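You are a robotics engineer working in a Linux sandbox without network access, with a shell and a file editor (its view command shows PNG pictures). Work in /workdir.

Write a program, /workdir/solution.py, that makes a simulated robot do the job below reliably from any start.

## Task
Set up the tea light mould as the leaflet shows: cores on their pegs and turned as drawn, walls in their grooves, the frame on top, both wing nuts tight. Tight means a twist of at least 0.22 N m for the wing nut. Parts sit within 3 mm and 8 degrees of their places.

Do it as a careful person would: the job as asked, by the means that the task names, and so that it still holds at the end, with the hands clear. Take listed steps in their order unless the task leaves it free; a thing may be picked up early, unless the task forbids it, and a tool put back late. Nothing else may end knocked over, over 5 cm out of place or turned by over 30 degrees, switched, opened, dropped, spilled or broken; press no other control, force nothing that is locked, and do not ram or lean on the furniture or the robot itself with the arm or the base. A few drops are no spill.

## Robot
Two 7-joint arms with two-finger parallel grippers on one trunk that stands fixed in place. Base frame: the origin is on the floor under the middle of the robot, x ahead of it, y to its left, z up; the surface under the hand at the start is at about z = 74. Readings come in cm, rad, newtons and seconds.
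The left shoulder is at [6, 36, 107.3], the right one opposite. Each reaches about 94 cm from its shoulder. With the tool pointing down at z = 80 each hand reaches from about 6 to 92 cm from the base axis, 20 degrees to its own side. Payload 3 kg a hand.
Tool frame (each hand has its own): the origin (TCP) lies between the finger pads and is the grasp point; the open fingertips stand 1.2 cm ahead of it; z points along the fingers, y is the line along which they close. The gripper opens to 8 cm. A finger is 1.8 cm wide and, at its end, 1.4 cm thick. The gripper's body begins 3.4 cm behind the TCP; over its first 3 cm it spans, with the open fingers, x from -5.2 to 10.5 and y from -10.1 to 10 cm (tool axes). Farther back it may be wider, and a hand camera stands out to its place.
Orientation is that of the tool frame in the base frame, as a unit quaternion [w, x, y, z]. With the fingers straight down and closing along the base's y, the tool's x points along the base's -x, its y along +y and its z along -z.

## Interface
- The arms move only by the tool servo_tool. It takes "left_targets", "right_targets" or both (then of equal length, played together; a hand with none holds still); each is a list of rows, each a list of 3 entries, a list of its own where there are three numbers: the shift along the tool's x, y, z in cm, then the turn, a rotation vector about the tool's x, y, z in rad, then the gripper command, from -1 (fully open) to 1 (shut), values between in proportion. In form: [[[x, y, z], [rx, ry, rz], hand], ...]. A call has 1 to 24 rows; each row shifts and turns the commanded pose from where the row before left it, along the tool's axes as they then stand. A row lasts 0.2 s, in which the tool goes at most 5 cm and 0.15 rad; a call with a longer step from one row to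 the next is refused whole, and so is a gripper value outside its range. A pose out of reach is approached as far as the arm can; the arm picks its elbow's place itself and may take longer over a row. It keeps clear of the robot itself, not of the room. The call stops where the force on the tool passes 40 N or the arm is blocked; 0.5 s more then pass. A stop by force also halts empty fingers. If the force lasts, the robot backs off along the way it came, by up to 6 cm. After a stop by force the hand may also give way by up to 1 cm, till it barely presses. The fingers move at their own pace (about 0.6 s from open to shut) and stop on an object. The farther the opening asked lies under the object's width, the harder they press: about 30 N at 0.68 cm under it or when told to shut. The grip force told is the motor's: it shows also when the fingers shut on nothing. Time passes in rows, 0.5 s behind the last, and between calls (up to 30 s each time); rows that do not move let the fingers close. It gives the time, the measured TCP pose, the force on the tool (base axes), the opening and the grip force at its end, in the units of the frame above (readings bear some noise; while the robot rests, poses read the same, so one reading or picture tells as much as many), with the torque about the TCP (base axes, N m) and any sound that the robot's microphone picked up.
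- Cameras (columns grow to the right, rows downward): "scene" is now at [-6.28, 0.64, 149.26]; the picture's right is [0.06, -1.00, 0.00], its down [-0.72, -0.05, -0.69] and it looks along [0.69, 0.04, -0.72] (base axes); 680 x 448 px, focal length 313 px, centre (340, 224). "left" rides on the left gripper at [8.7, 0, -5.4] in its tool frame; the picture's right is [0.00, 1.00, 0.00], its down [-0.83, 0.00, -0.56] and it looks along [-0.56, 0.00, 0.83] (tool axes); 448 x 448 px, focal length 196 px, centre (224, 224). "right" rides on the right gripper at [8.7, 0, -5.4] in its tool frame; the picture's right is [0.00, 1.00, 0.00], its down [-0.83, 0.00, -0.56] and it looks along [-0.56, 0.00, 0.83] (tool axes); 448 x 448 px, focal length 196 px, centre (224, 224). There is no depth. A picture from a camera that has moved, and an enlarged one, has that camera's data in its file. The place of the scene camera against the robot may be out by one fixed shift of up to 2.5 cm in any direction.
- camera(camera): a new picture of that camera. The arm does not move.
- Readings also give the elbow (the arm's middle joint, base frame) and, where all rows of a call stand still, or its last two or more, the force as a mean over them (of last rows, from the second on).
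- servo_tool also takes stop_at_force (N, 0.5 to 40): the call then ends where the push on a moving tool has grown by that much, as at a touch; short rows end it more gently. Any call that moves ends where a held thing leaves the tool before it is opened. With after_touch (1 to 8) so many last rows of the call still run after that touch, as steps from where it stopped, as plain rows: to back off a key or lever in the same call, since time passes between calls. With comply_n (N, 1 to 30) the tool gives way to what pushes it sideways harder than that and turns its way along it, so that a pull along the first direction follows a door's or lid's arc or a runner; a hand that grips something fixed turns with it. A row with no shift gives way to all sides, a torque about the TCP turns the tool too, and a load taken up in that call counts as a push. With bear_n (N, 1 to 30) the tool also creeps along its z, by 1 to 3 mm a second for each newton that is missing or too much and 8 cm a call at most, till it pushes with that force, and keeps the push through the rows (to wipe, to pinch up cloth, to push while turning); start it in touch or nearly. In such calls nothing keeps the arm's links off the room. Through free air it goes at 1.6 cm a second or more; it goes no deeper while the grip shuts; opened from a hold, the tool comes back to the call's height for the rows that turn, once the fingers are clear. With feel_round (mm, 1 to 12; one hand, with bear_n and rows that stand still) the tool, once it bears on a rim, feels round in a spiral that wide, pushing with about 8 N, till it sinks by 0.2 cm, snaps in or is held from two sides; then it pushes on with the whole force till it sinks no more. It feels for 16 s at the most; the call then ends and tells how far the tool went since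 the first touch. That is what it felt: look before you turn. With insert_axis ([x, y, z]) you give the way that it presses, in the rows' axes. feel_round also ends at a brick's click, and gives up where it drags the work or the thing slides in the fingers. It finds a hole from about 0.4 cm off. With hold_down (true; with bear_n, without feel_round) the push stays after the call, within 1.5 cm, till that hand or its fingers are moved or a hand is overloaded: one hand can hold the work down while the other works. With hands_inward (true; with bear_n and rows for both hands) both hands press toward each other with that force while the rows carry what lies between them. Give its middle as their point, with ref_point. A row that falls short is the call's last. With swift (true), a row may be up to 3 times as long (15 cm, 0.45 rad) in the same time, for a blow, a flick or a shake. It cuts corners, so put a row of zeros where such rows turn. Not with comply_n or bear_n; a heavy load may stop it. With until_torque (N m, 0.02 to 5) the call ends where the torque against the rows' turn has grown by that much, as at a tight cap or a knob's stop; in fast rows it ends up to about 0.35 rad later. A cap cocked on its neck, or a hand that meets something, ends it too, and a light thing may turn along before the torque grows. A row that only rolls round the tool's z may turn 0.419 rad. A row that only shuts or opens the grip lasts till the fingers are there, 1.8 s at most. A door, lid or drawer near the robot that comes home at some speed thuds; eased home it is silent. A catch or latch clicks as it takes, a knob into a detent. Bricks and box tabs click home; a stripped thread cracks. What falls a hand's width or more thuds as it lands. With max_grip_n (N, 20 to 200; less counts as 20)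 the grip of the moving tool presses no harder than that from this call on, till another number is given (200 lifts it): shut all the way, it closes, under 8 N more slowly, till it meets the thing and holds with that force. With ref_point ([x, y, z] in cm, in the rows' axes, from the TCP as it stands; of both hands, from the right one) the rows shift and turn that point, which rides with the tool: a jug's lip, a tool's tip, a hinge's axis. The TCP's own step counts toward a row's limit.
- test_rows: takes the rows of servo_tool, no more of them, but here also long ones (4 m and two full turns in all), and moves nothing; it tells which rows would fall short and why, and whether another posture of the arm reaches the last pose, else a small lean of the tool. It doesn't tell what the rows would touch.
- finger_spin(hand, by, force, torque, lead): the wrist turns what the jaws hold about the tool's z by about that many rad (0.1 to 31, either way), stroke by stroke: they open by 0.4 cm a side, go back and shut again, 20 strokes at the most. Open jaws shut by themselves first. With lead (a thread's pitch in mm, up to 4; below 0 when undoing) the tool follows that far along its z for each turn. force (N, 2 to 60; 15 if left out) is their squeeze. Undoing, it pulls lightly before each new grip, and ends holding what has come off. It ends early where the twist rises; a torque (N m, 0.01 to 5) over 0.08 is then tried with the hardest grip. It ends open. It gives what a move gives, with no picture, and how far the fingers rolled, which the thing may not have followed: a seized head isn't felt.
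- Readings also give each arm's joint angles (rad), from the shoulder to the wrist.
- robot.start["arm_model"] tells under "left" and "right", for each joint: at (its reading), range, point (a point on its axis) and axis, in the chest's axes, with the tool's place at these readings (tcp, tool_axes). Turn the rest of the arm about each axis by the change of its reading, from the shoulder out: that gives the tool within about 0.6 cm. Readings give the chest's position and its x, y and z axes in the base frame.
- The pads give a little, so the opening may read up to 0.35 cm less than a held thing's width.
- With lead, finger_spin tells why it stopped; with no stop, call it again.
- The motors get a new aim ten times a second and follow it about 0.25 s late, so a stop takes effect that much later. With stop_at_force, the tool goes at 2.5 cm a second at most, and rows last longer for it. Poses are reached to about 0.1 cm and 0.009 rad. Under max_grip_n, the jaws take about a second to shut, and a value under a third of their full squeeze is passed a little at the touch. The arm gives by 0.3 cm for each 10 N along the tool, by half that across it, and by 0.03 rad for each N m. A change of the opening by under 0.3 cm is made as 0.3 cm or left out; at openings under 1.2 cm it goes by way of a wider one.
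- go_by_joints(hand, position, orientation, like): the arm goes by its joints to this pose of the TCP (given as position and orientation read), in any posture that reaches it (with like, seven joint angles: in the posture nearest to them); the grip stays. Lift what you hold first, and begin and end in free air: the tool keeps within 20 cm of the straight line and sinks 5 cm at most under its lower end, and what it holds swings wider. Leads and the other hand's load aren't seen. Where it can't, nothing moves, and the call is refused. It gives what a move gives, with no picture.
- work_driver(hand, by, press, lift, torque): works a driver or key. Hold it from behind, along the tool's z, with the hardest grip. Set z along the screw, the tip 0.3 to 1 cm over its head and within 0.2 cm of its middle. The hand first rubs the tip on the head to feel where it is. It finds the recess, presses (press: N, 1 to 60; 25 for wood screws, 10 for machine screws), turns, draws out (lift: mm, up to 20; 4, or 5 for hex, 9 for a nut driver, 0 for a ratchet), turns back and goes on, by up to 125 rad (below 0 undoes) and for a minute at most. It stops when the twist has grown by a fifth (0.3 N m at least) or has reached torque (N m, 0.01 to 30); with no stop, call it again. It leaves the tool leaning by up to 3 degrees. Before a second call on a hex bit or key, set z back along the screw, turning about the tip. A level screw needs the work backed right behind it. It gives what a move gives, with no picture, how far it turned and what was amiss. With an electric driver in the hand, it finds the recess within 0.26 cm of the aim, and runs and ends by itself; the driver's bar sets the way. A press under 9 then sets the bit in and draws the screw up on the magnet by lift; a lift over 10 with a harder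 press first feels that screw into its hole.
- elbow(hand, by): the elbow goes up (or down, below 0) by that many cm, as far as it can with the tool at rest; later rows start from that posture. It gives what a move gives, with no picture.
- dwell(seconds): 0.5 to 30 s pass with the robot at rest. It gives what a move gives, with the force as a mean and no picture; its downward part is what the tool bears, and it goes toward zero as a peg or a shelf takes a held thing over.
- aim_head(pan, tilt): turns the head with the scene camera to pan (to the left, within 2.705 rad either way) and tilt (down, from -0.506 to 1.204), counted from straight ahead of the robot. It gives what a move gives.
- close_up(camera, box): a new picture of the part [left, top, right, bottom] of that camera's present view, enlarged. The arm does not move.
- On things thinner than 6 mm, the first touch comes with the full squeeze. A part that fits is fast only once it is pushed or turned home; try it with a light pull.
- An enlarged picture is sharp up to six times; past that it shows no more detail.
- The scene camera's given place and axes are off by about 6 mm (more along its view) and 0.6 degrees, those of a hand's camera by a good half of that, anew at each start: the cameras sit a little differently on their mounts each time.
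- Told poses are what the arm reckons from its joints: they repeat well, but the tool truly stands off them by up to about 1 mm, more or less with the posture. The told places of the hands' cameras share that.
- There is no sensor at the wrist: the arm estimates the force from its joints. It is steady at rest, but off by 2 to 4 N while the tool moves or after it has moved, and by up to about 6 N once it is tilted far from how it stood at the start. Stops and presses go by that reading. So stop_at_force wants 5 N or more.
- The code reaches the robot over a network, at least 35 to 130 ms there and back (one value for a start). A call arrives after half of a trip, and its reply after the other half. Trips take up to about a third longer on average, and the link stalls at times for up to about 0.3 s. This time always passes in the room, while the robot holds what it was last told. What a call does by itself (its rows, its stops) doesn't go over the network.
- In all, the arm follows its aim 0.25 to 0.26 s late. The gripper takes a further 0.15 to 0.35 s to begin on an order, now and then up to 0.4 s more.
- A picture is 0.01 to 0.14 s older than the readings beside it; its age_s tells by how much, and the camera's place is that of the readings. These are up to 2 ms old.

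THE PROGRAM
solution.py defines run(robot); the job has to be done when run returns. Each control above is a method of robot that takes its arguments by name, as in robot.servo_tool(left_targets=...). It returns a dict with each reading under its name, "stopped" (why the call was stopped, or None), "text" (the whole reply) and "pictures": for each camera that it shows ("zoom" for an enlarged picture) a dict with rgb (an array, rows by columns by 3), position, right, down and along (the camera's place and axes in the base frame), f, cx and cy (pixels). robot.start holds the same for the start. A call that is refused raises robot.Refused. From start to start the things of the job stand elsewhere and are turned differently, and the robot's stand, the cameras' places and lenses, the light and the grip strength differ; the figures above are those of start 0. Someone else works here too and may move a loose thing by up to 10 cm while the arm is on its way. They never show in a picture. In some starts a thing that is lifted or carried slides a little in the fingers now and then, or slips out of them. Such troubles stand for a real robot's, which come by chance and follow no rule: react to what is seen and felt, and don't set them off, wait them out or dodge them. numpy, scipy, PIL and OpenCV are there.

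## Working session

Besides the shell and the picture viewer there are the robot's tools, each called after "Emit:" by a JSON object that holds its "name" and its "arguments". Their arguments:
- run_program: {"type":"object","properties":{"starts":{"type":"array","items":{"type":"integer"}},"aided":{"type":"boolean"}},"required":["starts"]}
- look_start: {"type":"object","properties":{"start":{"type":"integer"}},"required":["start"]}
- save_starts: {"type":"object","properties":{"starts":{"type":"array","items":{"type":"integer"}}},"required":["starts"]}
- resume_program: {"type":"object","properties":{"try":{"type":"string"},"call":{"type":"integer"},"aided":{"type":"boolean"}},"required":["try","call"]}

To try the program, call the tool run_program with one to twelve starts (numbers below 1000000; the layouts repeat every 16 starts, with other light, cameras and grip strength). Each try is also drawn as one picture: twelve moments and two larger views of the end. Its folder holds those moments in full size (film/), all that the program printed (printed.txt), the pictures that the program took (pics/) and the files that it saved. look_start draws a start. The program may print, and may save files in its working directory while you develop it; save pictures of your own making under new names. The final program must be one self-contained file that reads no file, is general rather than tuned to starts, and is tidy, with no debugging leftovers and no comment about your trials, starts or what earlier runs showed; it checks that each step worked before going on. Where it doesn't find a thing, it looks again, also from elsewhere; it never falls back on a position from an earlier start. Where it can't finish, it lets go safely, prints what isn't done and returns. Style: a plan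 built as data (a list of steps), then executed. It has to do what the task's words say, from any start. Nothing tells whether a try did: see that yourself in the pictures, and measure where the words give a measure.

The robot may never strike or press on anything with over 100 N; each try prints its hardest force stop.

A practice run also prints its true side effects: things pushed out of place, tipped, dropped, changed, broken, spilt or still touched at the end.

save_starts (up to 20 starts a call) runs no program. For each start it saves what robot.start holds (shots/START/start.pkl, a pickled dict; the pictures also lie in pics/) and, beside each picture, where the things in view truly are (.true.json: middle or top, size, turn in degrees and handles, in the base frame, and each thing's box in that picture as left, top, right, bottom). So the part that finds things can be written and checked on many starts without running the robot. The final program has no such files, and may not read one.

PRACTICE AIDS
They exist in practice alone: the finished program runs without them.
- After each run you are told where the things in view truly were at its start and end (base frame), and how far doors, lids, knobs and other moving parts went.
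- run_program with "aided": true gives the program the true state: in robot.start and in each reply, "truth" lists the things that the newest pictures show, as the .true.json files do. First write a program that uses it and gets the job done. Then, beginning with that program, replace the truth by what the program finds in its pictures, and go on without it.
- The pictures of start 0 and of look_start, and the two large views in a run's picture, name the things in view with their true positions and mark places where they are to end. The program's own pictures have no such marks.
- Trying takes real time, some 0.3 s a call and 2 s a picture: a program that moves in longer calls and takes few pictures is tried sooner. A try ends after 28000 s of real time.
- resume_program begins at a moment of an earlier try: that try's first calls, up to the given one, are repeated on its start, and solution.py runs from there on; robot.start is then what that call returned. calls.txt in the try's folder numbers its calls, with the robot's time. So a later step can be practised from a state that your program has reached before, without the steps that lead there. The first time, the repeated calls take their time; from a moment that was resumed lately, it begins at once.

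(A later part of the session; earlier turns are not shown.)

```bash
cd /workdir && cat src/c_vision.py
```

```text
# ---------------------------------------------------------------- pictures

# Colours as (log red / green, log blue / green), in light and in shade.
SHADES = [("purple", 0.1, 0.29), ("wood", 0.11, -0.2), ("grey", 0.01, 0.02), ("wood", 0.2, -0.45),
          ("pink", 0.36, 0.14), ("pink", 0.8, 0.2), ("blue", -0.4, 0.36), ("blue", -1.0, 0.5),
          ("yellow", 0.08, -0.7), ("yellow", 0.25, -1.4), ("green", -0.45, -0.2),
          ("orange", 0.55, -0.55)]


def chroma(rgb):
    return np.log((rgb[..., [0, 2]] + 4) / (rgb[..., 1:2] + 4))


def colour_cast(picture):
    """The shift of a camera's colours that shows most of the board, the table and grey at once."""
    seen = chroma(cv2.GaussianBlur(np.asarray(picture["rgb"], np.float32), (0, 0), 1)).reshape(-1, 2)
    shifts, score = np.linspace(-0.305, 0.305, 62), 0
    for (_, a, b), width in zip(SHADES, (2, 3, 5)):
        counts = np.histogram2d(*seen.T, bins=(shifts + a, shifts + b))[0]
        score = score + np.log(cv2.GaussianBlur(counts, (0, 0), width) + 1)
    return shifts[list(np.unravel_index(score.argmax(), score.shape))] + 0.005


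def in_sight(eye, points, bodies, grow=0.0):
    """Which of the points none of the bodies hides."""
    clear = np.ones(len(points), bool)
    if len(points):
        middle = points.mean(0)
        size = np.linalg.norm(points - middle, axis=1).max() + grow
        for solid, at in bodies:
            way, to = middle - eye, apply(at, solid.middle) - eye
            if np.linalg.norm(to - way * np.clip(to @ way / (way @ way), 0, 1)) < size + solid.radius:
                back = inverse(at)
                clear &= ~solid.hides(apply(back, eye), apply(back, points), grow)
    return clear


class Thing:
    """Something of a known kind at a pose in the room."""

    def __init__(self, kind, at):
        self.kind, self.pose = kind, at
        self.socket_seen = len(kind.variants) <= 2

    @property
    def middle(self):
        return apply(self.pose, self.kind.pivot)

    @property
    def skin(self):
        return apply(self.pose, self.kind.solid.skin)

    @property
    def body(self):
        return self.kind.solid, self.pose


class View:
    """A picture with its camera's pose, and the bodies known to stand in front of the camera."""

    def __init__(self, picture, cast, mount=np.eye(4), bodies=()):
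        self.rgb = np.asarray(picture["rgb"], np.float32)
        axes = np.c_[picture["right"], picture["down"], picture["along"]]
        self.told = pose(picture["position"], Rotation.from_matrix(axes).as_matrix())
        self.pose = self.told @ mount
        self.f, self.centre = picture["f"], np.array([picture["cx"], picture["cy"]]) - 0.5
        self.size = np.array(self.rgb.shape[1::-1])
        self.bodies = list(bodies)
        self.blurs, self.drawn = {}, {}
        smooth = self.blurred(0.7)
        colours = chroma(smooth) - np.float32(cast)
        self.shade = np.argmin([np.sum((colours - np.float32(s[1:])) ** 2, -1) for s in SHADES], axis=0)
        self.shade[smooth.min(-1) > 240] = [s[0] for s in SHADES].index("grey")
        self.lit = smooth.max(-1) > 25

    @property
    def eye(self):
        return self.pose[:3, 3]

    def blurred(self, sigma):
        sigma = 2 ** (round(2 * np.log2(sigma)) / 2)
        if sigma not in self.blurs:
            self.blurs[sigma] = cv2.GaussianBlur(self.rgb, (0, 0), sigma)
        return self.blurs[sigma]

    def mask(self, colour):
        return np.array([s[0] == colour for s in SHADES])[self.shade] & self.lit

    def project(self, points):
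        """Pixels of the points, and the pixels to a cm there (0 behind the camera)."""
        local = apply(inverse(self.pose), points)
        scale = self.f / np.maximum(local[..., 2], 0.5)
        return self.centre + local[..., :2] * scale[..., None], scale * (local[..., 2] > 0.5)

    def shows(self, points, border=0):
        uv, scale = self.project(points)
        return (scale > 0) & np.all((uv >= border) & (uv <= self.size - 1 - border), axis=-1)

    def sample(self, image, points):
        """The image at the points, 0 where they lie outside it."""
        u, v = np.clip(self.project(points)[0].round(), 0, self.size - 1).astype(int).T
        return image[v, u] * self.shows(points)

    def onto(self, pixels, height):
        """Where the pixels' rays meet a level plane."""
        rays = np.c_[(pixels - self.centre) / self.f, np.ones(len(pixels))] @ self.pose[:3, :3].T
        return self.eye + rays * (height - self.eye[2]) / np.minimum(rays[:, 2:], -1e-3)

    def silhouette(self, bodies, grow=0.0):
        image = np.zeros(self.rgb.shape[:2], np.uint8)
        for solid, at in bodies:
            for piece in solid.pieces:
                uv, scale = self.project(apply(at, piece))
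                if scale.any():
                    hull = cv2.convexHull(np.round(16 * uv.clip(-5000, 5000)).astype(np.int32))
                    cv2.fillConvexPoly(image, hull, 1, shift=4)
                    if grow:
                        width = int(np.clip(2 * grow * np.median(scale), 1, 60))
                        cv2.polylines(image, [hull], True, 1, width, shift=4)
        return image > 0

    def known_edges(self, things):
        """The pixels near the edges that the things show."""
        key = b"".join(t.pose.tobytes() for t in things)
        if key not in self.drawn:
            image = np.zeros(self.rgb.shape[:2], np.uint8)
            for thing in things:
                points = apply(thing.pose, thing.kind.solid.edges(apply(inverse(thing.pose), self.eye))[0])
                points = points[self.shows(points)]
                points = points[self.clear(points, [t.body for t in things if t is not thing], 0)]
                for uv, scale in zip(*self.project(points)):
                    cv2.circle(image, tuple(uv.round().astype(int).tolist()), int(2 + 0.16 * scale), 1, -1)
            self.drawn = {key: image > 0}
        return self.drawn[key]

    def clear(self, points, others=(), grow=0.08):
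        return in_sight(self.eye, points, self.bodies + list(others), grow)


# ---------------------------------------------------------------- fitting shapes to pictures


class Edges:
    """The edges of a posed solid in a view, each point matched with the nearest step in colour.

    miss is how far (cm) each point must move along its normal to lie on that step.
    """

    def __init__(self, view, solid, at, reach, others=()):
        p, m, outline, marked = solid.edges(apply(inverse(at), view.eye))
        p, m = apply(at, p), m @ at[:3, :3].T
        uv, scale = view.project(p)
        span = np.maximum(reach * scale, 2.0)
        keep = view.shows(p, span[:, None])
        keep[keep] = view.clear(p[keep], others)
        p, m, uv, scale, span = (v[keep] for v in (p, m, uv, scale, span))
        self.p, self.m, self.scale, self.outline, self.marked = p, m, scale, outline[keep], marked[keep]
        self.miss, self.found = np.zeros(len(p)), np.zeros(len(p), bool)
        if not len(p):
            return
        across = (m @ view.pose[:3, :3])[:, :2]
        slant, across = np.linalg.norm(across, axis=1), unit(across)
        k = np.linspace(-1.25, 1.25, 31)
        sigma = max(0.7, np.median(span) / 12)
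        profile = 0
        for aside in (-1.5, 0, 1.5):
            middle = uv + aside * across[:, ::-1] * (1, -1)
            xy = (middle[:, None] + across[:, None] * np.outer(span, k)[..., None]).astype(np.float32)
            profile = profile + cv2.remap(view.blurred(sigma), xy, None, cv2.INTER_CUBIC,
                                          borderMode=cv2.BORDER_REPLICATE) / 3
        slope = np.linalg.norm(profile[:, 2:] - profile[:, :-2], axis=2) * 6 / span[:, None]
        peak = (slope[:, 1:-1] > slope[:, :-2]) & (slope[:, 1:-1] >= slope[:, 2:])
        score = np.sqrt(slope[:, 1:-1]) * peak * np.exp(-1.2 * k[2:-2] ** 2)
        j, i = score.argmax(1) + 1, np.arange(len(p))
        a, b, c = slope[i, j - 1], slope[i, j], slope[i, j + 1]
        self.miss = (k[j + 1] + (a - c) / np.minimum(a - 2 * b + c, -1e-6) / 24) * span * slant / scale
        self.found = (score.max(1) > 0) & (b * max(1, sigma) > 5)

    @property
    def support(self):
        return self.found * np.exp(-(self.miss / np.hypot(0.05, 0.8 / self.scale)) ** 2)


def spread(across, up, tilt, yaw):
    """How sure a pose is beforehand, as a weight for each of its six steps."""
    return np.diag(1 / np.array([across, across, up, tilt, tilt, yaw]) ** 2)


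def fit(solid, at, views, weights, reaches, others=(), prior=None, mount=None):
    """The pose that lays the solid's edges on the pictures' edges, kept near the prior one.

    Given the mount of the views' camera, this is corrected too and returned after the pose.
    """
    centred = pose(solid.middle)
    prior = at if prior is None else prior
    for reach in reaches:
        rows, misses, sure = [], [], []
        for view in views:
            e = Edges(view, solid, at, reach, others)
            p, m = e.p[e.found], e.m[e.found]
            own = m @ view.pose[:3, :3]
            rows.append(np.c_[m, np.cross(p - apply(at, solid.middle), m),
                              -own, np.cross(own, apply(inverse(view.pose), p))])
            misses.append(e.miss[e.found])
            sure.append(0.3 / (0.02 ** 2 + 1 / e.scale[e.found] ** 2))
        count = 6 if mount is None else 12
        A, miss, sure = np.vstack(rows)[:, :count], np.concatenate(misses), np.concatenate(sure)
        W = np.diag(np.r_[np.zeros(6), [4.0] * 3, [1e4] * 3])[:count, :count]
        W[:6, :6] = weights
        off = difference(at @ centred, prior @ centred)
        if mount is not None:
            off = np.r_[off, difference(mount, np.eye(4))]
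        step = np.zeros(count)
        for _ in range(5):
            w = sure / (1 + ((miss - A @ step) / (0.4 * reach)) ** 2) ** 2
            step = np.linalg.solve(A.T @ (A * w[:, None]) + W, A.T @ (w * miss) - W @ off)
        at = nudged(at @ centred, step[:6]) @ inverse(centred)
        if mount is not None:
            mount = mount @ pose(step[6:9], turn(step[9:]))
            for view in views:
                view.pose = view.told @ mount
    return at if mount is None else (at, mount)


class Match:
    """How well a kind at a pose agrees with the views."""

    def __init__(self, kind, at, views, others=()):
        self.pose = at
        support, marks, filled = [], [], []
        for view in views:
            e = Edges(view, kind.solid, at, 0.1, others)
            support.append(e.support)
            marks.append(e.support[e.marked])
            inner = e.p[e.outline] - e.m[e.outline] * np.maximum(0.12, 1.5 / e.scale[e.outline, None])
            filled.append(view.sample(view.mask(kind.colour), inner))
        support, marks, filled = (np.concatenate(v) for v in (support, marks, filled))
        self.edges = support.sum() / (len(support) + 10)
        self.colour = filled.sum() / (len(filled) + 5)
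        self.evidence = np.sum(support - 0.4) + 4 * np.sum(marks - 0.5)
        self.marks = marks.sum() / (len(marks) + 3)
        self.score = self.edges * (0.5 + 0.5 * max(self.colour, 0.6 * kind.shiny))


def outline_slopes(view, colour, things, near, step):
    """Maps of the rims of a colour's patches that the known things leave unexplained.

    The first holds the rim's outward normal as a complex number. Where the colour tells nothing, in
    front of known things of that colour, the second holds the squared normal of any edge.
    """
    mask = cv2.morphologyEx(view.mask(colour).astype(np.float32), cv2.MORPH_OPEN, np.ones((3, 3)))
    sigma = np.clip(0.7 * step * view.project(near)[1], 0.8, 20)
    soft = cv2.GaussianBlur(mask, (0, 0), sigma)
    slope = cv2.Sobel(soft, -1, 1, 0) + 1j * cv2.Sobel(soft, -1, 0, 1)
    hand = view.silhouette(view.bodies, grow=0.5 * step + 0.1)
    hand |= view.silhouette([t.body for t in things if t.kind is LEAFLET and colour == "grey"], grow=1.5)
    blind = view.silhouette([t.body for t in things if t.kind.colour == colour], grow=0.5 * step + 0.1)
    bright = np.log(view.blurred(1.0).sum(-1) + 30)
    edge = cv2.Sobel(bright, -1, 1, 0) + 1j * cv2.Sobel(bright, -1, 0, 1)
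    edge = edge ** 2 / (np.abs(edge) ** 2 + 0.04) * ~view.known_edges(things)
    edge = cv2.GaussianBlur(np.dstack([edge.real, edge.imag]), (0, 0), sigma) @ [1, 1j] * max(1, 0.5 * sigma)
    edge *= (blind & ~hand) / (1 + np.abs(edge))
    maps = [-slope * sigma * 0.31 * ~(blind | hand)] + [1.5 * edge] * bool(edge.any())
    return [np.pad(m.astype(np.complex64), 1) for m in maps]


def sweep(solid, poses, offsets, views, slopes, count=48):
    """For each pose and each offset from it, how well the outline lies on the maps' rims."""
    parallel = np.sum(np.abs(solid.t @ solid.t.T) > 0.99, axis=1)
    draw = np.random.default_rng(0).exponential(size=len(parallel)) * parallel ** 0.7
    pick = np.argsort(draw + 1e6 * solid.marked)[:6 * count]
    p, t, n1, n2 = solid.p[pick], solid.t[pick], solid.n1[pick], solid.n2[pick]
    total = np.zeros((len(poses), len(offsets)), np.float32)
    for view, maps in zip(views, slopes):
        shifts = (offsets @ view.pose[:3, :3]).astype(np.float32)
        for first in range(0, len(poses), 32):
            seen = inverse(view.pose) @ poses[first:first + 32]
            sight = inverse(seen)[:, None, :3, 3] - p
            outline = (np.sum(sight * n1, -1) > 0) != (np.sum(sight * n2, -1) > 0)
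            k = np.argsort(~outline, axis=1, kind="stable")[:, :count]
            m = np.cross(t[k], np.take_along_axis(sight, k[..., None], 1))
            m *= np.sign(np.sum(m * (n1 + n2)[k], -1, keepdims=True))
            m = unit((m @ np.swapaxes(seen[:, :3, :3], 1, 2))[..., :2]) @ [1, -1j]
            used = np.take_along_axis(outline, k, 1)
            share = used / (used.sum(1, keepdims=True) + 1)
            local = apply(seen, p[k]).astype(np.float32)
            x, y, z = (local[..., i, None] + shifts[:, i] for i in range(3))
            scale = np.float32(view.f) / np.maximum(z, 0.5)
            u = np.clip(x * scale + np.float32(view.centre[0] + 1.5), 0, view.size[0] + 1).astype(np.int32)
            v = np.clip(y * scale + np.float32(view.centre[1] + 1.5), 0, view.size[1] + 1).astype(np.int32)
            pixels = v * (view.size[0] + 2) + u
            for power, image in enumerate(maps, 1):
                normals = (share * m ** power).astype(np.complex64)
                total[first:first + 32] += (normals[:, None] @ image.ravel()[pixels])[:, 0].real
    return total


def lattice(*halves, step):
    axes = [np.arange(-round(h / step), round(h / step) + 1) * step for h in halves]
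    return np.array(list(itertools.product(*axes)))


def resting_turns(kind, step):
    """The kind's rests at every heading, so finely that no corner is farther off than the step."""
    count = int(np.ceil(2 * np.pi * kind.solid.radius / step / 12)) * 12
    turns = np.array([turn(2 * np.pi * k / count * Z) @ R for R in kind.rests for k in range(count)])
    return turns[distinct(turns, kind.alike[:, :3, :3], 1.2 * np.pi / count)]


def best_poses(kind, poses, offsets, scores, count):
    """The best scoring poses that are not the same over again, with their scores."""
    found = []
    for i in np.argsort(-scores.max(1))[:30 * count]:
        at = shifted(poses[i], offsets[scores[i].argmax()])
        if len(found) < count and all(mismatch(kind, at, other) > 0.9 for other, _ in found):
            found.append((at, scores[i].max()))
    return found


def mismatch(kind, A, B, turns=None):
    """How far the kind's corners lie apart at most between two poses, up to its symmetry."""
    corners = box(*np.c_[kind.solid.low, kind.solid.high].ravel())
    turns = kind.alike if turns is None else turns
    return np.linalg.norm(apply(A @ turns, corners) - apply(B, corners), axis=-1).max(-1).min()


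def jostled(kind, at, width, count):
    """Poses turned at random about the pivot, so that the corners move by about the width."""
    half = (kind.solid.high - kind.solid.low) / 2
    vectors = CHANCE.normal(size=(count, 3)) * width / np.hypot(np.roll(half, 1), np.roll(half, 2))
    return at @ pose(kind.pivot, turn(vectors)) @ pose(-kind.pivot)


def refined(kind, at, views, others, weights, reach=0.35, prior=None):
    reaches = [r for r in (0.7, 0.5, 0.35, 0.25, 0.17, 0.12, 0.08) if r <= reach]
    at = fit(kind.solid, at, views, weights, reaches, others, prior)
    return Match(kind, at, views, others)


def tracked(kind, at, views, others, weights, enough=0.62, tries=16, width=0.35):
    """The match of a thing that should be near the pose, tried from about it where it is poor."""
    best = max((refined(kind, at, views, others, weights, reach) for reach in (0.17, 0.5)),
               key=lambda m: m.edges)
    for start in jostled(kind, at, width, tries):
        if best.edges < enough:
            start = shifted(start, CHANCE.normal(size=3) * 0.7 * width)
            best = max(best, refined(kind, start, views, others, weights, prior=at), key=lambda m: m.edges)
    return best


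def best_variant(kind, at, views, others, like):
    """Of the poses with this outline, the one whose details the views bear out.

    Where they do not tell, it is the one most like the given pose.
    """
    matches = [Match(kind, at @ v, views, others) for v in kind.alike]
    return max(matches, key=lambda m: m.evidence - apart(m.pose, like)[1])
```

```bash
cd /workdir && cat src/d_world.py
```

```text
# ---------------------------------------------------------------- what stands where

DEBUG = []
ON_BOARD = spread(1, 0.01, 0.002, 0.3)


class World:
    """The board, the leaflet, the side wall, the mould's base and the parts, as last seen."""

    def __init__(self):
        self.board = self.leaflet = self.base = None
        self.wall_y = -np.inf
        self.loose, self.placed, self.not_found = [], [], []

    def things(self, but=()):
        known = [self.leaflet, self.base] + self.placed + self.loose
        return [t for t in known if t is not None and t not in but]

    def bodies(self, but=()):
        return [t.body for t in self.things(but)]

    def placed_bodies(self):
        return [t.body for t in self.placed]

    def points(self, but=()):
        return np.vstack([t.skin for t in self.things(but)])

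    def seat(self, step):
        """Where a step's part belongs; for a cross wall, as the grooved walls stand."""
        seat = self.base.pose @ step.place
        walls = [t.pose for t in self.placed if t.kind is WALL]
        if step.kind is CROSS and len(walls) == 2:
            grooves = np.array([(x, 0.2, 4.5) for x in (-9, -3, 3, 9)])
            ends = [min(apply(at, grooves), key=lambda p: np.linalg.norm(p - seat[:3, 3])) for at in walls]
            ends = sorted(apply(inverse(seat), np.array(ends)) * (1, 1, 0), key=lambda p: p[1])
            seat = seat @ pose(np.mean(ends, axis=0), swing(Y, ends[1] - ends[0]))
        return seat

    def move_base(self, at):
        """Sets the base's pose, and takes along what is mounted on it."""
        for thing in self.placed:
            thing.pose = at @ inverse(self.base.pose) @ thing.pose
        self.base.pose = at

    def inset(self, points):
        """How far within the board's rim the points lie, seen from above."""
        local = apply(inverse(self.board.pose), points)
        return (BOARD.solid.high[:2] - np.abs(local[..., :2])).min(-1)

    def floor(self, points, grow=0.0):
        return np.where(self.inset(points) > -grow, BOARD_TOP, TABLE_TOP)

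    def headroom(self, points):
        """How far the points stay from the table, the board and the side wall."""
        board = np.maximum(points[..., 2] - BOARD_TOP, -self.inset(points))
        return np.minimum(np.minimum(board, points[..., 2] - TABLE_TOP), points[..., 1] - self.wall_y)

    def find_board(self, views):
        spots = lattice(45, 70, 0, step=1.0) + (60, 0, BOARD_TOP)
        purple = sum(v.sample(v.mask("purple"), spots).astype(int) for v in views)
        purple = (purple > 0.5 * sum(v.shows(spots).astype(int) for v in views)).reshape(91, 141)
        _, labels, sizes, _ = cv2.connectedComponentsWithStats(purple.astype(np.uint8))
        if len(sizes) < 2 or sizes[1:, 4].max() < 600:
            return False
        spots = spots[labels.ravel() == 1 + sizes[1:, 4].argmax(), :2]
        (x, y), (a, b), angle = cv2.minAreaRect(spots.astype(np.float32))
        heading = (np.radians(angle + 90 * (a < b)) % np.pi) - np.pi
        at = pose((x, y, TABLE_TOP), turn(heading * Z))
        self.board = Thing(BOARD, fit(BOARD.solid, at, views, spread(3, 0.01, 0.001, 0.1), (2, 1, 0.6)))
        self.leaflet = Thing(LEAFLET, self.board.pose @ pose(36 * Y))
        return True

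    def find_side_wall(self, views):
        """The table ends at a wall on the right, where its wood gives way to grey."""
        y = np.arange(self.board.middle[1] - 42, -100, -0.5)
        wood, seen = 0, 0
        for x in self.board.middle[0] + np.arange(-12, 13, 4):
            line = np.c_[np.full(len(y), x), y, np.full(len(y), TABLE_TOP)]
            for view in views:
                shown = view.shows(line) & view.clear(line)
                seen, wood = seen + shown, wood + (shown & view.sample(view.mask("wood"), line))
        self.wall_y = y[np.argmax(np.cumsum(wood - 0.5 * seen))] + 1.0

    def find_leaflet(self, views):
        turns = turn(np.outer(np.radians(np.arange(-40, 41, 4)), Z)) @ self.board.pose[:3, :3]
        behind = apply(self.board.pose, 36 * Y)
        slopes = [outline_slopes(v, "grey", self.things([self.leaflet]), behind, 1.2)[:1] for v in views]
        poses, offsets = LEAFLET.lying(turns, *behind[:2], TABLE_TOP), lattice(14, 30, 0, step=1.0)
        scores = sweep(LEAFLET.solid, poses, offsets, views, slopes, count=120)
        self.leaflet = Thing(LEAFLET, best_poses(LEAFLET, poses, offsets, scores, 1)[0][0])

    def floors(self, spot, size):
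        """The heights at which a thing of the size may lie about a spot: table, board or mould."""
        floors = {float(self.floor(spot, grow)) for grow in (-3, 3)}
        if self.base and BASE.plain.distance(apply(inverse(self.base.pose), spot) * (1, 1, 0)) < 2 + 0.4 * size:
            top = max([BOARD_TOP + 2.5] + [t.skin[:, 2].max() for t in self.placed if t.kind is not NUT])
            floors |= set(np.arange(BOARD_TOP + 0.75, top + 0.4, 0.75))
        return np.array(sorted(floors))

    def rest_search(self, kind, spot, half, step, views, slopes, count):
        """The best outlines of a thing that lies level about a spot, with their scores."""
        poses = kind.lying(resting_turns(kind, 1.5 * step), *spot[:2], 0)
        lifts = np.outer(self.floors(spot, kind.solid.radius), Z)
        offsets = (lattice(half, half, 0, step=step) + lifts[:, None]).reshape(-1, 3)
        return best_poses(kind, poses, offsets, sweep(kind.plain, poses, offsets, views, slopes, 32), count)

    def outlines(self, kind, views, slopes, margin):
        """Poses at which wide views show an outline like the kind's, the clearest first."""
        spots = apply(self.board.pose, lattice(41 + margin, 17 + margin, 0, step=0.7) + 1.5 * Z)
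        spots = spots[spots[:, 1] > self.wall_y + 2]
        if self.base:
            spots = np.vstack([spots, apply(self.base.pose, lattice(14, 6, 2.8, step=0.7) + 4.5 * Z)])
        rims = sum(v.sample(np.abs(sum(s)[1:-1, 1:-1]) > 0.4, spots).astype(int)
                   for v, s in zip(views, slopes))
        seen = sum(v.shows(spots).astype(int) for v in views)
        inward = circle(min(kind.solid.high[:2]), 8)[:, None]
        tiles = np.unique(np.round((spots[rims > 0.3 * seen, :2] + inward).reshape(-1, 2) / 6), axis=0)
        found = []
        for x, y in 6 * tiles:
            spot = np.array([x, y, BOARD_TOP])
            showing = [(v, s) for v, s in zip(views, slopes) if v.shows(spot, -30)]
            if showing:
                found += self.rest_search(kind, spot, 3, 0.4 if kind is NUT else 0.5, *zip(*showing), 1)
        return [at for at, score in sorted(found, key=lambda f: -f[1]) if score > 0.25]

    def merit(self, kind, at, views, slopes):
        """How well wide views bear out a thing at the pose; less where closer looks found none."""
        others, skin = self.bodies(), apply(at, kind.plain.skin)
        shown = sum(np.mean(v.shows(skin) & v.clear(skin, others)) for v in views)
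        rims = sweep(kind.plain, at[None], np.zeros((1, 3)), views, slopes)[0, 0]
        misses = sum(t.kind is kind and np.linalg.norm(t.middle - apply(at, kind.pivot)) < 2.5
                     for t in self.not_found)
        return Match(kind, at, views, others).edges * rims / (shown + 0.8) * 0.6 ** misses

    def scan(self, kind, count, views, margin, before=()):
        """Up to so many things of the kind that wide views show and the known ones leave unexplained.

        One of those that were there before is kept if it is found where it was.
        """
        slopes = [outline_slopes(v, kind.colour, self.things(), self.board.middle, 0.45) for v in views]
        found = [(1.5 * self.merit(kind, t.pose, views, slopes), t) for t in before]
        for at in self.outlines(kind, views, slopes, margin):
            new = all(mismatch(kind, at, t.pose) > 1.2 for _, t in found)
            if len(found) < 2 * count + 10 and new and self.vacant(kind, at, []):
                at = fit(kind.plain, at, views, spread(1, 0.1, 0.01, 1), (0.6, 0.45, 0.3), self.bodies())
                found.append((self.merit(kind, at, views, slopes), Thing(kind, at)))
        things = []
        DEBUG.append((kind, found))
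        for merit, thing in sorted(found, key=lambda f: -f[0]):
            if merit > 0.03 and len(things) < count and self.vacant(kind, thing.pose, things):
                things.append(thing)
        return things

    def locate(self, thing, views):
        """The best match for a thing about where it was: as it was, lying level, or lying anyhow."""
        kind, known, near = thing.kind, self.things([thing]), thing.middle
        others, long = self.bodies([thing]), kind.solid.radius > 5
        step, free = 0.4 if long else 0.25, spread(2, 1, 0.5, 1)

        def best(poses):
            matches = [refined(kind, at, views, others, free) for at in poses]
            return max(matches, key=lambda m: m.score - max(0, self.sunk(thing, m.pose) - 0.25))

        def slopes(cell):
            return [outline_slopes(v, kind.colour, known, near, cell) for v in views]

        starts = [at for at, _ in self.rest_search(kind, near, 3, step, views, slopes(step), 4)]
        match = best([thing.pose] + starts)
        if match.score < 0.62 or self.sunk(thing, match.pose) > 0.25:
            starts.append(match.pose)
            for width, count, cell in ((3.0, 1500, 0.7), (1.2, 800, 0.4), (0.4, 400, 0.25)):
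                cell *= 1.4 if long else 1
                poses = np.vstack([starts] + [jostled(kind, at, width, count // len(starts)) for at in starts])
                offsets = lattice(*[(1 + (width > 2)) * cell] * 3, step=cell)
                scores = sweep(kind.plain, poses, offsets, views, slopes(cell))
                starts = [at for at, _ in best_poses(kind, poses, offsets, scores, 10)]
            match = best([match.pose] + starts)
        match = best_variant(kind, match.pose, views, others, thing.pose)
        match = refined(kind, match.pose, views, others, free, 0.17)
        hover = self.headroom(apply(match.pose, kind.solid.corners)).min()
        for at, weights in ((self.laid(kind, match.pose), ON_BOARD),
                            (shifted(match.pose, -hover * Z), spread(1, 0.01, 0.1, 0.1))):
            if mismatch(kind, at, match.pose) < 0.45:
                resting = refined(kind, at, views, others, weights, 0.17)
                if resting.edges > match.edges - 0.06:
                    return resting
        return match

    def locate_nut(self, step, nut, views):
        """The best match for a nut on its stud, at any heading and height."""
        stud, others = self.seat(step)[:2, 3], self.bodies([nut])
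        starts = [pose(np.r_[stud, BOARD_TOP + FRAME_TOP + height], turn(k * np.pi / 6 * Z))
                  for height in (0.1, 0.6) for k in range(6)]
        matches = [refined(NUT, at, views, others, spread(0.04, 0.3, 0.02, 0.5)) for at in starts]
        return max(matches, key=lambda m: m.edges)

    def sunk(self, thing, at):
        """How deep a thing at the pose would stand in the table, the board or the mould."""
        skin = apply(at, thing.kind.solid.skin)
        solids = [t.body for t in [self.base] + self.placed if t is not thing]
        return -min([self.headroom(skin).min()] + [s.distance(apply(inverse(T), skin)).min() for s, T in solids])

    def laid(self, kind, at):
        """The nearest pose in which the kind lies level on the board or the table."""
        ups = np.array([v[:3, :3] @ R[2] for R in kind.rests for v in kind.alike]) @ at[:3, :3].T
        up, pivot = ups[ups[:, 2].argmax()], apply(at, kind.pivot)
        return kind.lying(swing(up, Z) @ at[:3, :3], *pivot[:2], self.floor(pivot))

    def vacant(self, kind, at, more):
        """Whether a thing of the kind could lie there beside those known."""
        pivot = apply(at, kind.pivot)
        points = np.vstack([t.skin for t in self.things() + more])
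        at = shifted(at, np.outer((0, 0.8), Z))
        twins = [t for t in self.things() + more if t.kind is kind and np.linalg.norm(t.middle - pivot) < 1.8]
        return not twins and kind.solid.room(at, points).max() > -0.4
```

```bash
cd /workdir && cat src/e_arm.py
```

```text
# ---------------------------------------------------------------- the arms

CAMERA = pose((8.7, 0, -5.4), turn(-0.594 * Y) @ np.c_[Y, -X, Z])
CAMERA_FOCUS, CAMERA_SIZE = 196.0, 448
PALM_FRONT = Solid(PALM.pieces[:1], step=3)
# Balls that hold an arm: share of the way from elbow to wrist, offset towards the trunk, radius.
LINKS = np.array([(0, -5.5, 6), (0, 5.5, 6), (0.2, 0, 6), (0.4, 0, 6), (0.6, 2, 6), (0.8, 7, 5), (1, 7, 5.5),
                  (1, 0, 7.5)])
GRIP_FORCE = 35


class Trouble(Exception):
    """A step did not go as meant."""


class Lost(Trouble):
    """A thing is not where it was thought to be."""

    def __init__(self, thing, how="is not where it was"):
        super().__init__(f"the {thing.kind.name} {how}")
        self.thing = thing


class Load:
    """A thing in a hand: grasp is the tool's pose in the thing's own axes."""

    def __init__(self, thing, grasp, width):
        self.thing, self.grasp, self.width = thing, grasp, width


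class Arm:
    """One arm with its gripper and camera, and a model of its joints."""

    def __init__(self, robot, side, readings):
        self.robot, self.side, self.readings = robot, side, readings
        self.sign = 1 if side == "left" else -1
        model = robot.start["arm_model"][side]
        chest = pose(robot.start["chest position"], np.transpose(robot.start["chest axes"]))
        self.points, self.axes = apply(chest, model["point"]), unit(model["axis"]) @ chest[:3, :3].T
        self.zero_tool = chest @ pose(model["tcp"], np.transpose(model["tool_axes"]))
        self.zero, self.limits = np.array(model["at"]), np.array(model["range"])
        self.aim, self.opening, self.load = self.tool, FULL_GAP, None
        self.mount, self.cast = np.eye(4), colour_cast(robot.start["pictures"][side])

    # ------------------------------------------------------------ readings

    @property
    def tool(self):
        w, x, y, z = self.readings[self.side + "_orientation"]
        return pose(self.readings[self.side + "_position"], Rotation.from_quat([x, y, z, w]).as_matrix())

    @property
    def gap(self):
        return self.readings[self.side + "_finger_gap"]

    @property
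    def order(self):
        return float(1 - self.opening / 4)

    @property
    def joints(self):
        return np.array(self.readings[self.side + "_joint angles"])

    @property
    def bodies(self):
        return [(PALM_FRONT, self.tool)] + [(FINGER, T) for T in finger_poses(self.tool, self.gap)]

    def holding(self):
        """The present grasp, as the one offer to move the load."""
        return {self: (self.load.grasp[None], np.array([self.load.width]), np.zeros(1))}

    # ------------------------------------------------------------ the model

    def forward(self, q):
        """Tool poses, and each joint's point and axis, for rows of joint angles."""
        T, points, axes = np.eye(4), [], []
        for k in range(7):
            R = turn(np.outer(q[:, k] - self.zero[k], self.axes[k]))
            T = T @ pose(self.points[k] - R @ self.points[k], R)
            points.append(apply(T, self.points[k]))
            axes.append(T[:, :3, :3] @ self.axes[k])
        return T @ self.zero_tool, np.stack(points, 1), np.stack(axes, 1)

    def solve(self, tools, margin=0.2):
        """Joint angles for tool poses, with the elbow up, and which of the poses they reach."""
        home = np.array([0, 0.3, 0, 2.0, 0, 0.7, 0])
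        q = np.tile(home, (len(tools), 1))
        for turn_number in range(30):
            T, points, axes = self.forward(q)
            z = T[:, :3, 2]
            miss = np.c_[(tools - T)[:, :3, 3] / 30, np.cross(z, tools[:, :3, 2])]
            turning = axes - z[:, None] * np.sum(axes * z[:, None], -1, keepdims=True)
            J = np.concatenate([np.cross(axes, T[:, None, :3, 3] - points) / 30, turning], -1)[:, :6]
            pull = (home - q)[:, :6] * (0.3 if turn_number < 22 else 0)
            want = miss - np.einsum("njk,nj->nk", J, pull)
            normal = np.swapaxes(J, 1, 2) @ J + 0.003 * np.eye(6)
            step = pull + (J @ np.linalg.solve(normal, want[..., None]))[..., 0]
            q[:, :6] += step / np.maximum(1, np.abs(step).max(1, keepdims=True) / 0.4)
            q = q.clip(self.limits[:, 0] + 0.06, self.limits[:, 1] - 0.06)
            q[:, 3] = q[:, 3].clip(0.6, None)
        roll = np.arctan2(np.sum(np.cross(T[:, :3, 0], tools[:, :3, 0]) * axes[:, 6], -1),
                          np.sum(T[:, :3, 0] * tools[:, :3, 0], -1))
        middle, half = self.limits[6].mean(), np.ptp(self.limits[6]) / 2
        q[:, 6] = middle + (roll - middle + np.pi) % (2 * np.pi) - np.pi
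        return q, (np.linalg.norm(miss, axis=1) < 0.006) & (np.abs(q[:, 6] - middle) < half - margin)

    def track(self, tools):
        """The joint angles with which the arm will follow the poses: it moves its joints least."""
        rows = [self.joints]
        for tool in np.repeat(tools, 2, axis=0):
            T, points, axes = (v[0] for v in self.forward(rows[-1][None]))
            J = np.c_[np.cross(axes, T[:3, 3] - points), 30 * axes].T
            rows.append(rows[-1] + np.linalg.pinv(J) @ (difference(tool, T) * np.repeat((1, 30), 3)))
        return np.array(rows[2::2])

    def roll_room(self):
        """How far the tool can still roll backwards and forwards about its z."""
        room = np.abs(self.limits[6] - self.joints[6]) - 0.2
        return room if self.axes[6] @ self.zero_tool[:3, 2] > 0 else room[::-1]

    def slack(self, q):
        return np.minimum(q - self.limits[:, 0], self.limits[:, 1] - q)

    def strain(self, q):
        """A cost for postures near the stretched arm or a joint's limit."""
        return 6 * np.maximum(0, 1.1 - q[:, 3]) + 4 * np.maximum(0, 0.5 - self.slack(q)).sum(1)

    def links(self, q):
        """The middles of the balls of LINKS."""
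        _, points, axes = self.forward(q)
        return np.stack([(1 - s) * points[:, 3] + s * points[:, 5] - self.sign * aside * axes[:, 5 if s else 3]
                         for s, aside, _ in LINKS], 1)

    def skin(self, tool=None, q=None):
        """Points on the hand and the arm, as they stand or at a pose."""
        tool, q = (self.tool, self.joints) if tool is None else (tool, q)
        ball = unit(lattice(1, 1, 1, step=0.5))
        arm = self.links(q[None])[0][:, None] + LINKS[:, 2, None, None] * ball
        hand = [apply(tool, PALM.skin)] + [apply(T, FINGER.skin) for T in finger_poses(tool, self.gap)]
        return np.vstack(hand + list(arm))

    # ------------------------------------------------------------ moving

    def call(self, name, **arguments):
        reply = getattr(self.robot, name)(**arguments)
        self.readings.update(reply)
        if self.load is not None:
            self.load.thing.pose = self.tool @ inverse(self.load.grasp)
        return reply

    def follow(self, path, step=4.5, **options):
        """Moves through the poses; tells why it stopped early, if it did."""
        poses = [self.aim]
        for goal in path:
            poses += between(poses[-1], goal, step, 0.14 if self.load is None else 0.1)
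        rows = [inverse(A) @ B for A, B in zip(poses, poses[1:])]
        rows = [[row[:3, 3].tolist(), turn_vector(row[:3, :3]).tolist(), self.order] for row in rows]
        for first in range(0, len(rows), 24):
            reply = self.call("servo_tool", **{self.side + "_targets": rows[first:first + 24]}, **options)
            if reply["stopped"]:
                self.aim = self.tool
                self.check_load()
                return reply["stopped"]
        self.aim = poses[-1]
        off = difference(self.tool, self.aim)
        if np.linalg.norm(off[:3]) > 0.4 or np.linalg.norm(off[3:]) > 0.04:
            self.aim = self.tool
            return "the arm fell short"
        self.aim = nudged(self.aim, 0.3 * off)
        self.check_load()
        return None

    def check_load(self):
        if self.load is not None and self.gap < self.load.width - 0.7:
            thing, self.load = self.load.thing, None
            raise Lost(thing, "slipped out of the fingers")

    def go(self, *path, step=4.5, **options):
        stopped = self.follow(path, step, **options)
        if stopped:
            raise Trouble(f"a move of the {self.side} arm ended early: {stopped}")

    def straighten(self):
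        """Brings the elbow back on top, from where it has wandered, with the tool where it is."""
        q, reached = self.solve(self.aim[None], margin=0)
        count = int(np.abs(q[0] - self.joints).max() / 0.25 + 0.2) * reached[0]
        x, y, z, w = Rotation.from_matrix(self.aim[:3, :3]).as_quat().tolist()
        for like in np.linspace(self.joints, q[0], count + 1)[1:]:
            with contextlib.suppress(self.robot.Refused):
                self.call("go_by_joints", hand=self.side, position=self.aim[:3, 3].tolist(),
                          orientation=[w, x, y, z], like=like.tolist())
            self.check_load()

    def press(self, force, **options):
        """Creeps straight down till the tool bears with the force."""
        still = [[[0, 0, 0], [0, 0, 0], self.order]] * 5
        reply = self.call("servo_tool", **{self.side + "_targets": still}, bear_n=force,
                          insert_axis=(-self.tool[2, :3]).tolist(), **options)
        self.aim = self.tool
        self.check_load()
        return reply

    def roll(self, angle, step=0.4, **options):
        """Rolls the tool about its z; tells how far it came, and why it stopped early, if it did."""
        count, goal = int(np.clip(np.ceil(abs(angle) / step), 1, 24)), self.aim @ pose(R=turn(angle * Z))
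        rows = [[[0, 0, 0], [0, 0, angle / count], self.order]] * count
        halfway = self.tool @ pose(R=turn(angle / 2 * Z))
        stopped = self.call("servo_tool", **{self.side + "_targets": rows}, **options)["stopped"]
        self.aim = self.tool if stopped or apart(self.tool, goal)[1] > 0.05 else goal
        return angle / 2 + turn_vector((inverse(halfway) @ self.tool)[:3, :3])[2], stopped

    def set_gap(self, gap, **options):
        self.opening = min(gap, FULL_GAP)
        still = [[[0, 0, 0], [0, 0, 0], self.order]] * 3
        self.call("servo_tool", **{self.side + "_targets": still}, **options)

    def shut(self):
        self.set_gap(0, max_grip_n=GRIP_FORCE)

    # ------------------------------------------------------------ looking

    def view(self, about=None, radius=0.0):
        """The hand camera's picture, or its enlarged part that shows a ball."""
        if about is None:
            picture = self.call("camera", camera=self.side)["pictures"][self.side]
        else:
            local = apply(inverse(self.tool @ CAMERA @ self.mount), about)
            scale = CAMERA_FOCUS / max(local[2], 1.0)
            half = np.clip(radius * scale * np.linalg.norm(local) / max(local[2], 1.0), 38, CAMERA_SIZE / 2)
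            u, v = np.clip(CAMERA_SIZE / 2 + scale * local[:2], half, CAMERA_SIZE - half)
            frame = [int(u - half), int(v - half), int(u + half), int(v + half)]
            picture = self.call("close_up", camera=self.side, box=frame)["pictures"]["zoom"]
        return View(picture, self.cast, self.mount, self.bodies)
```

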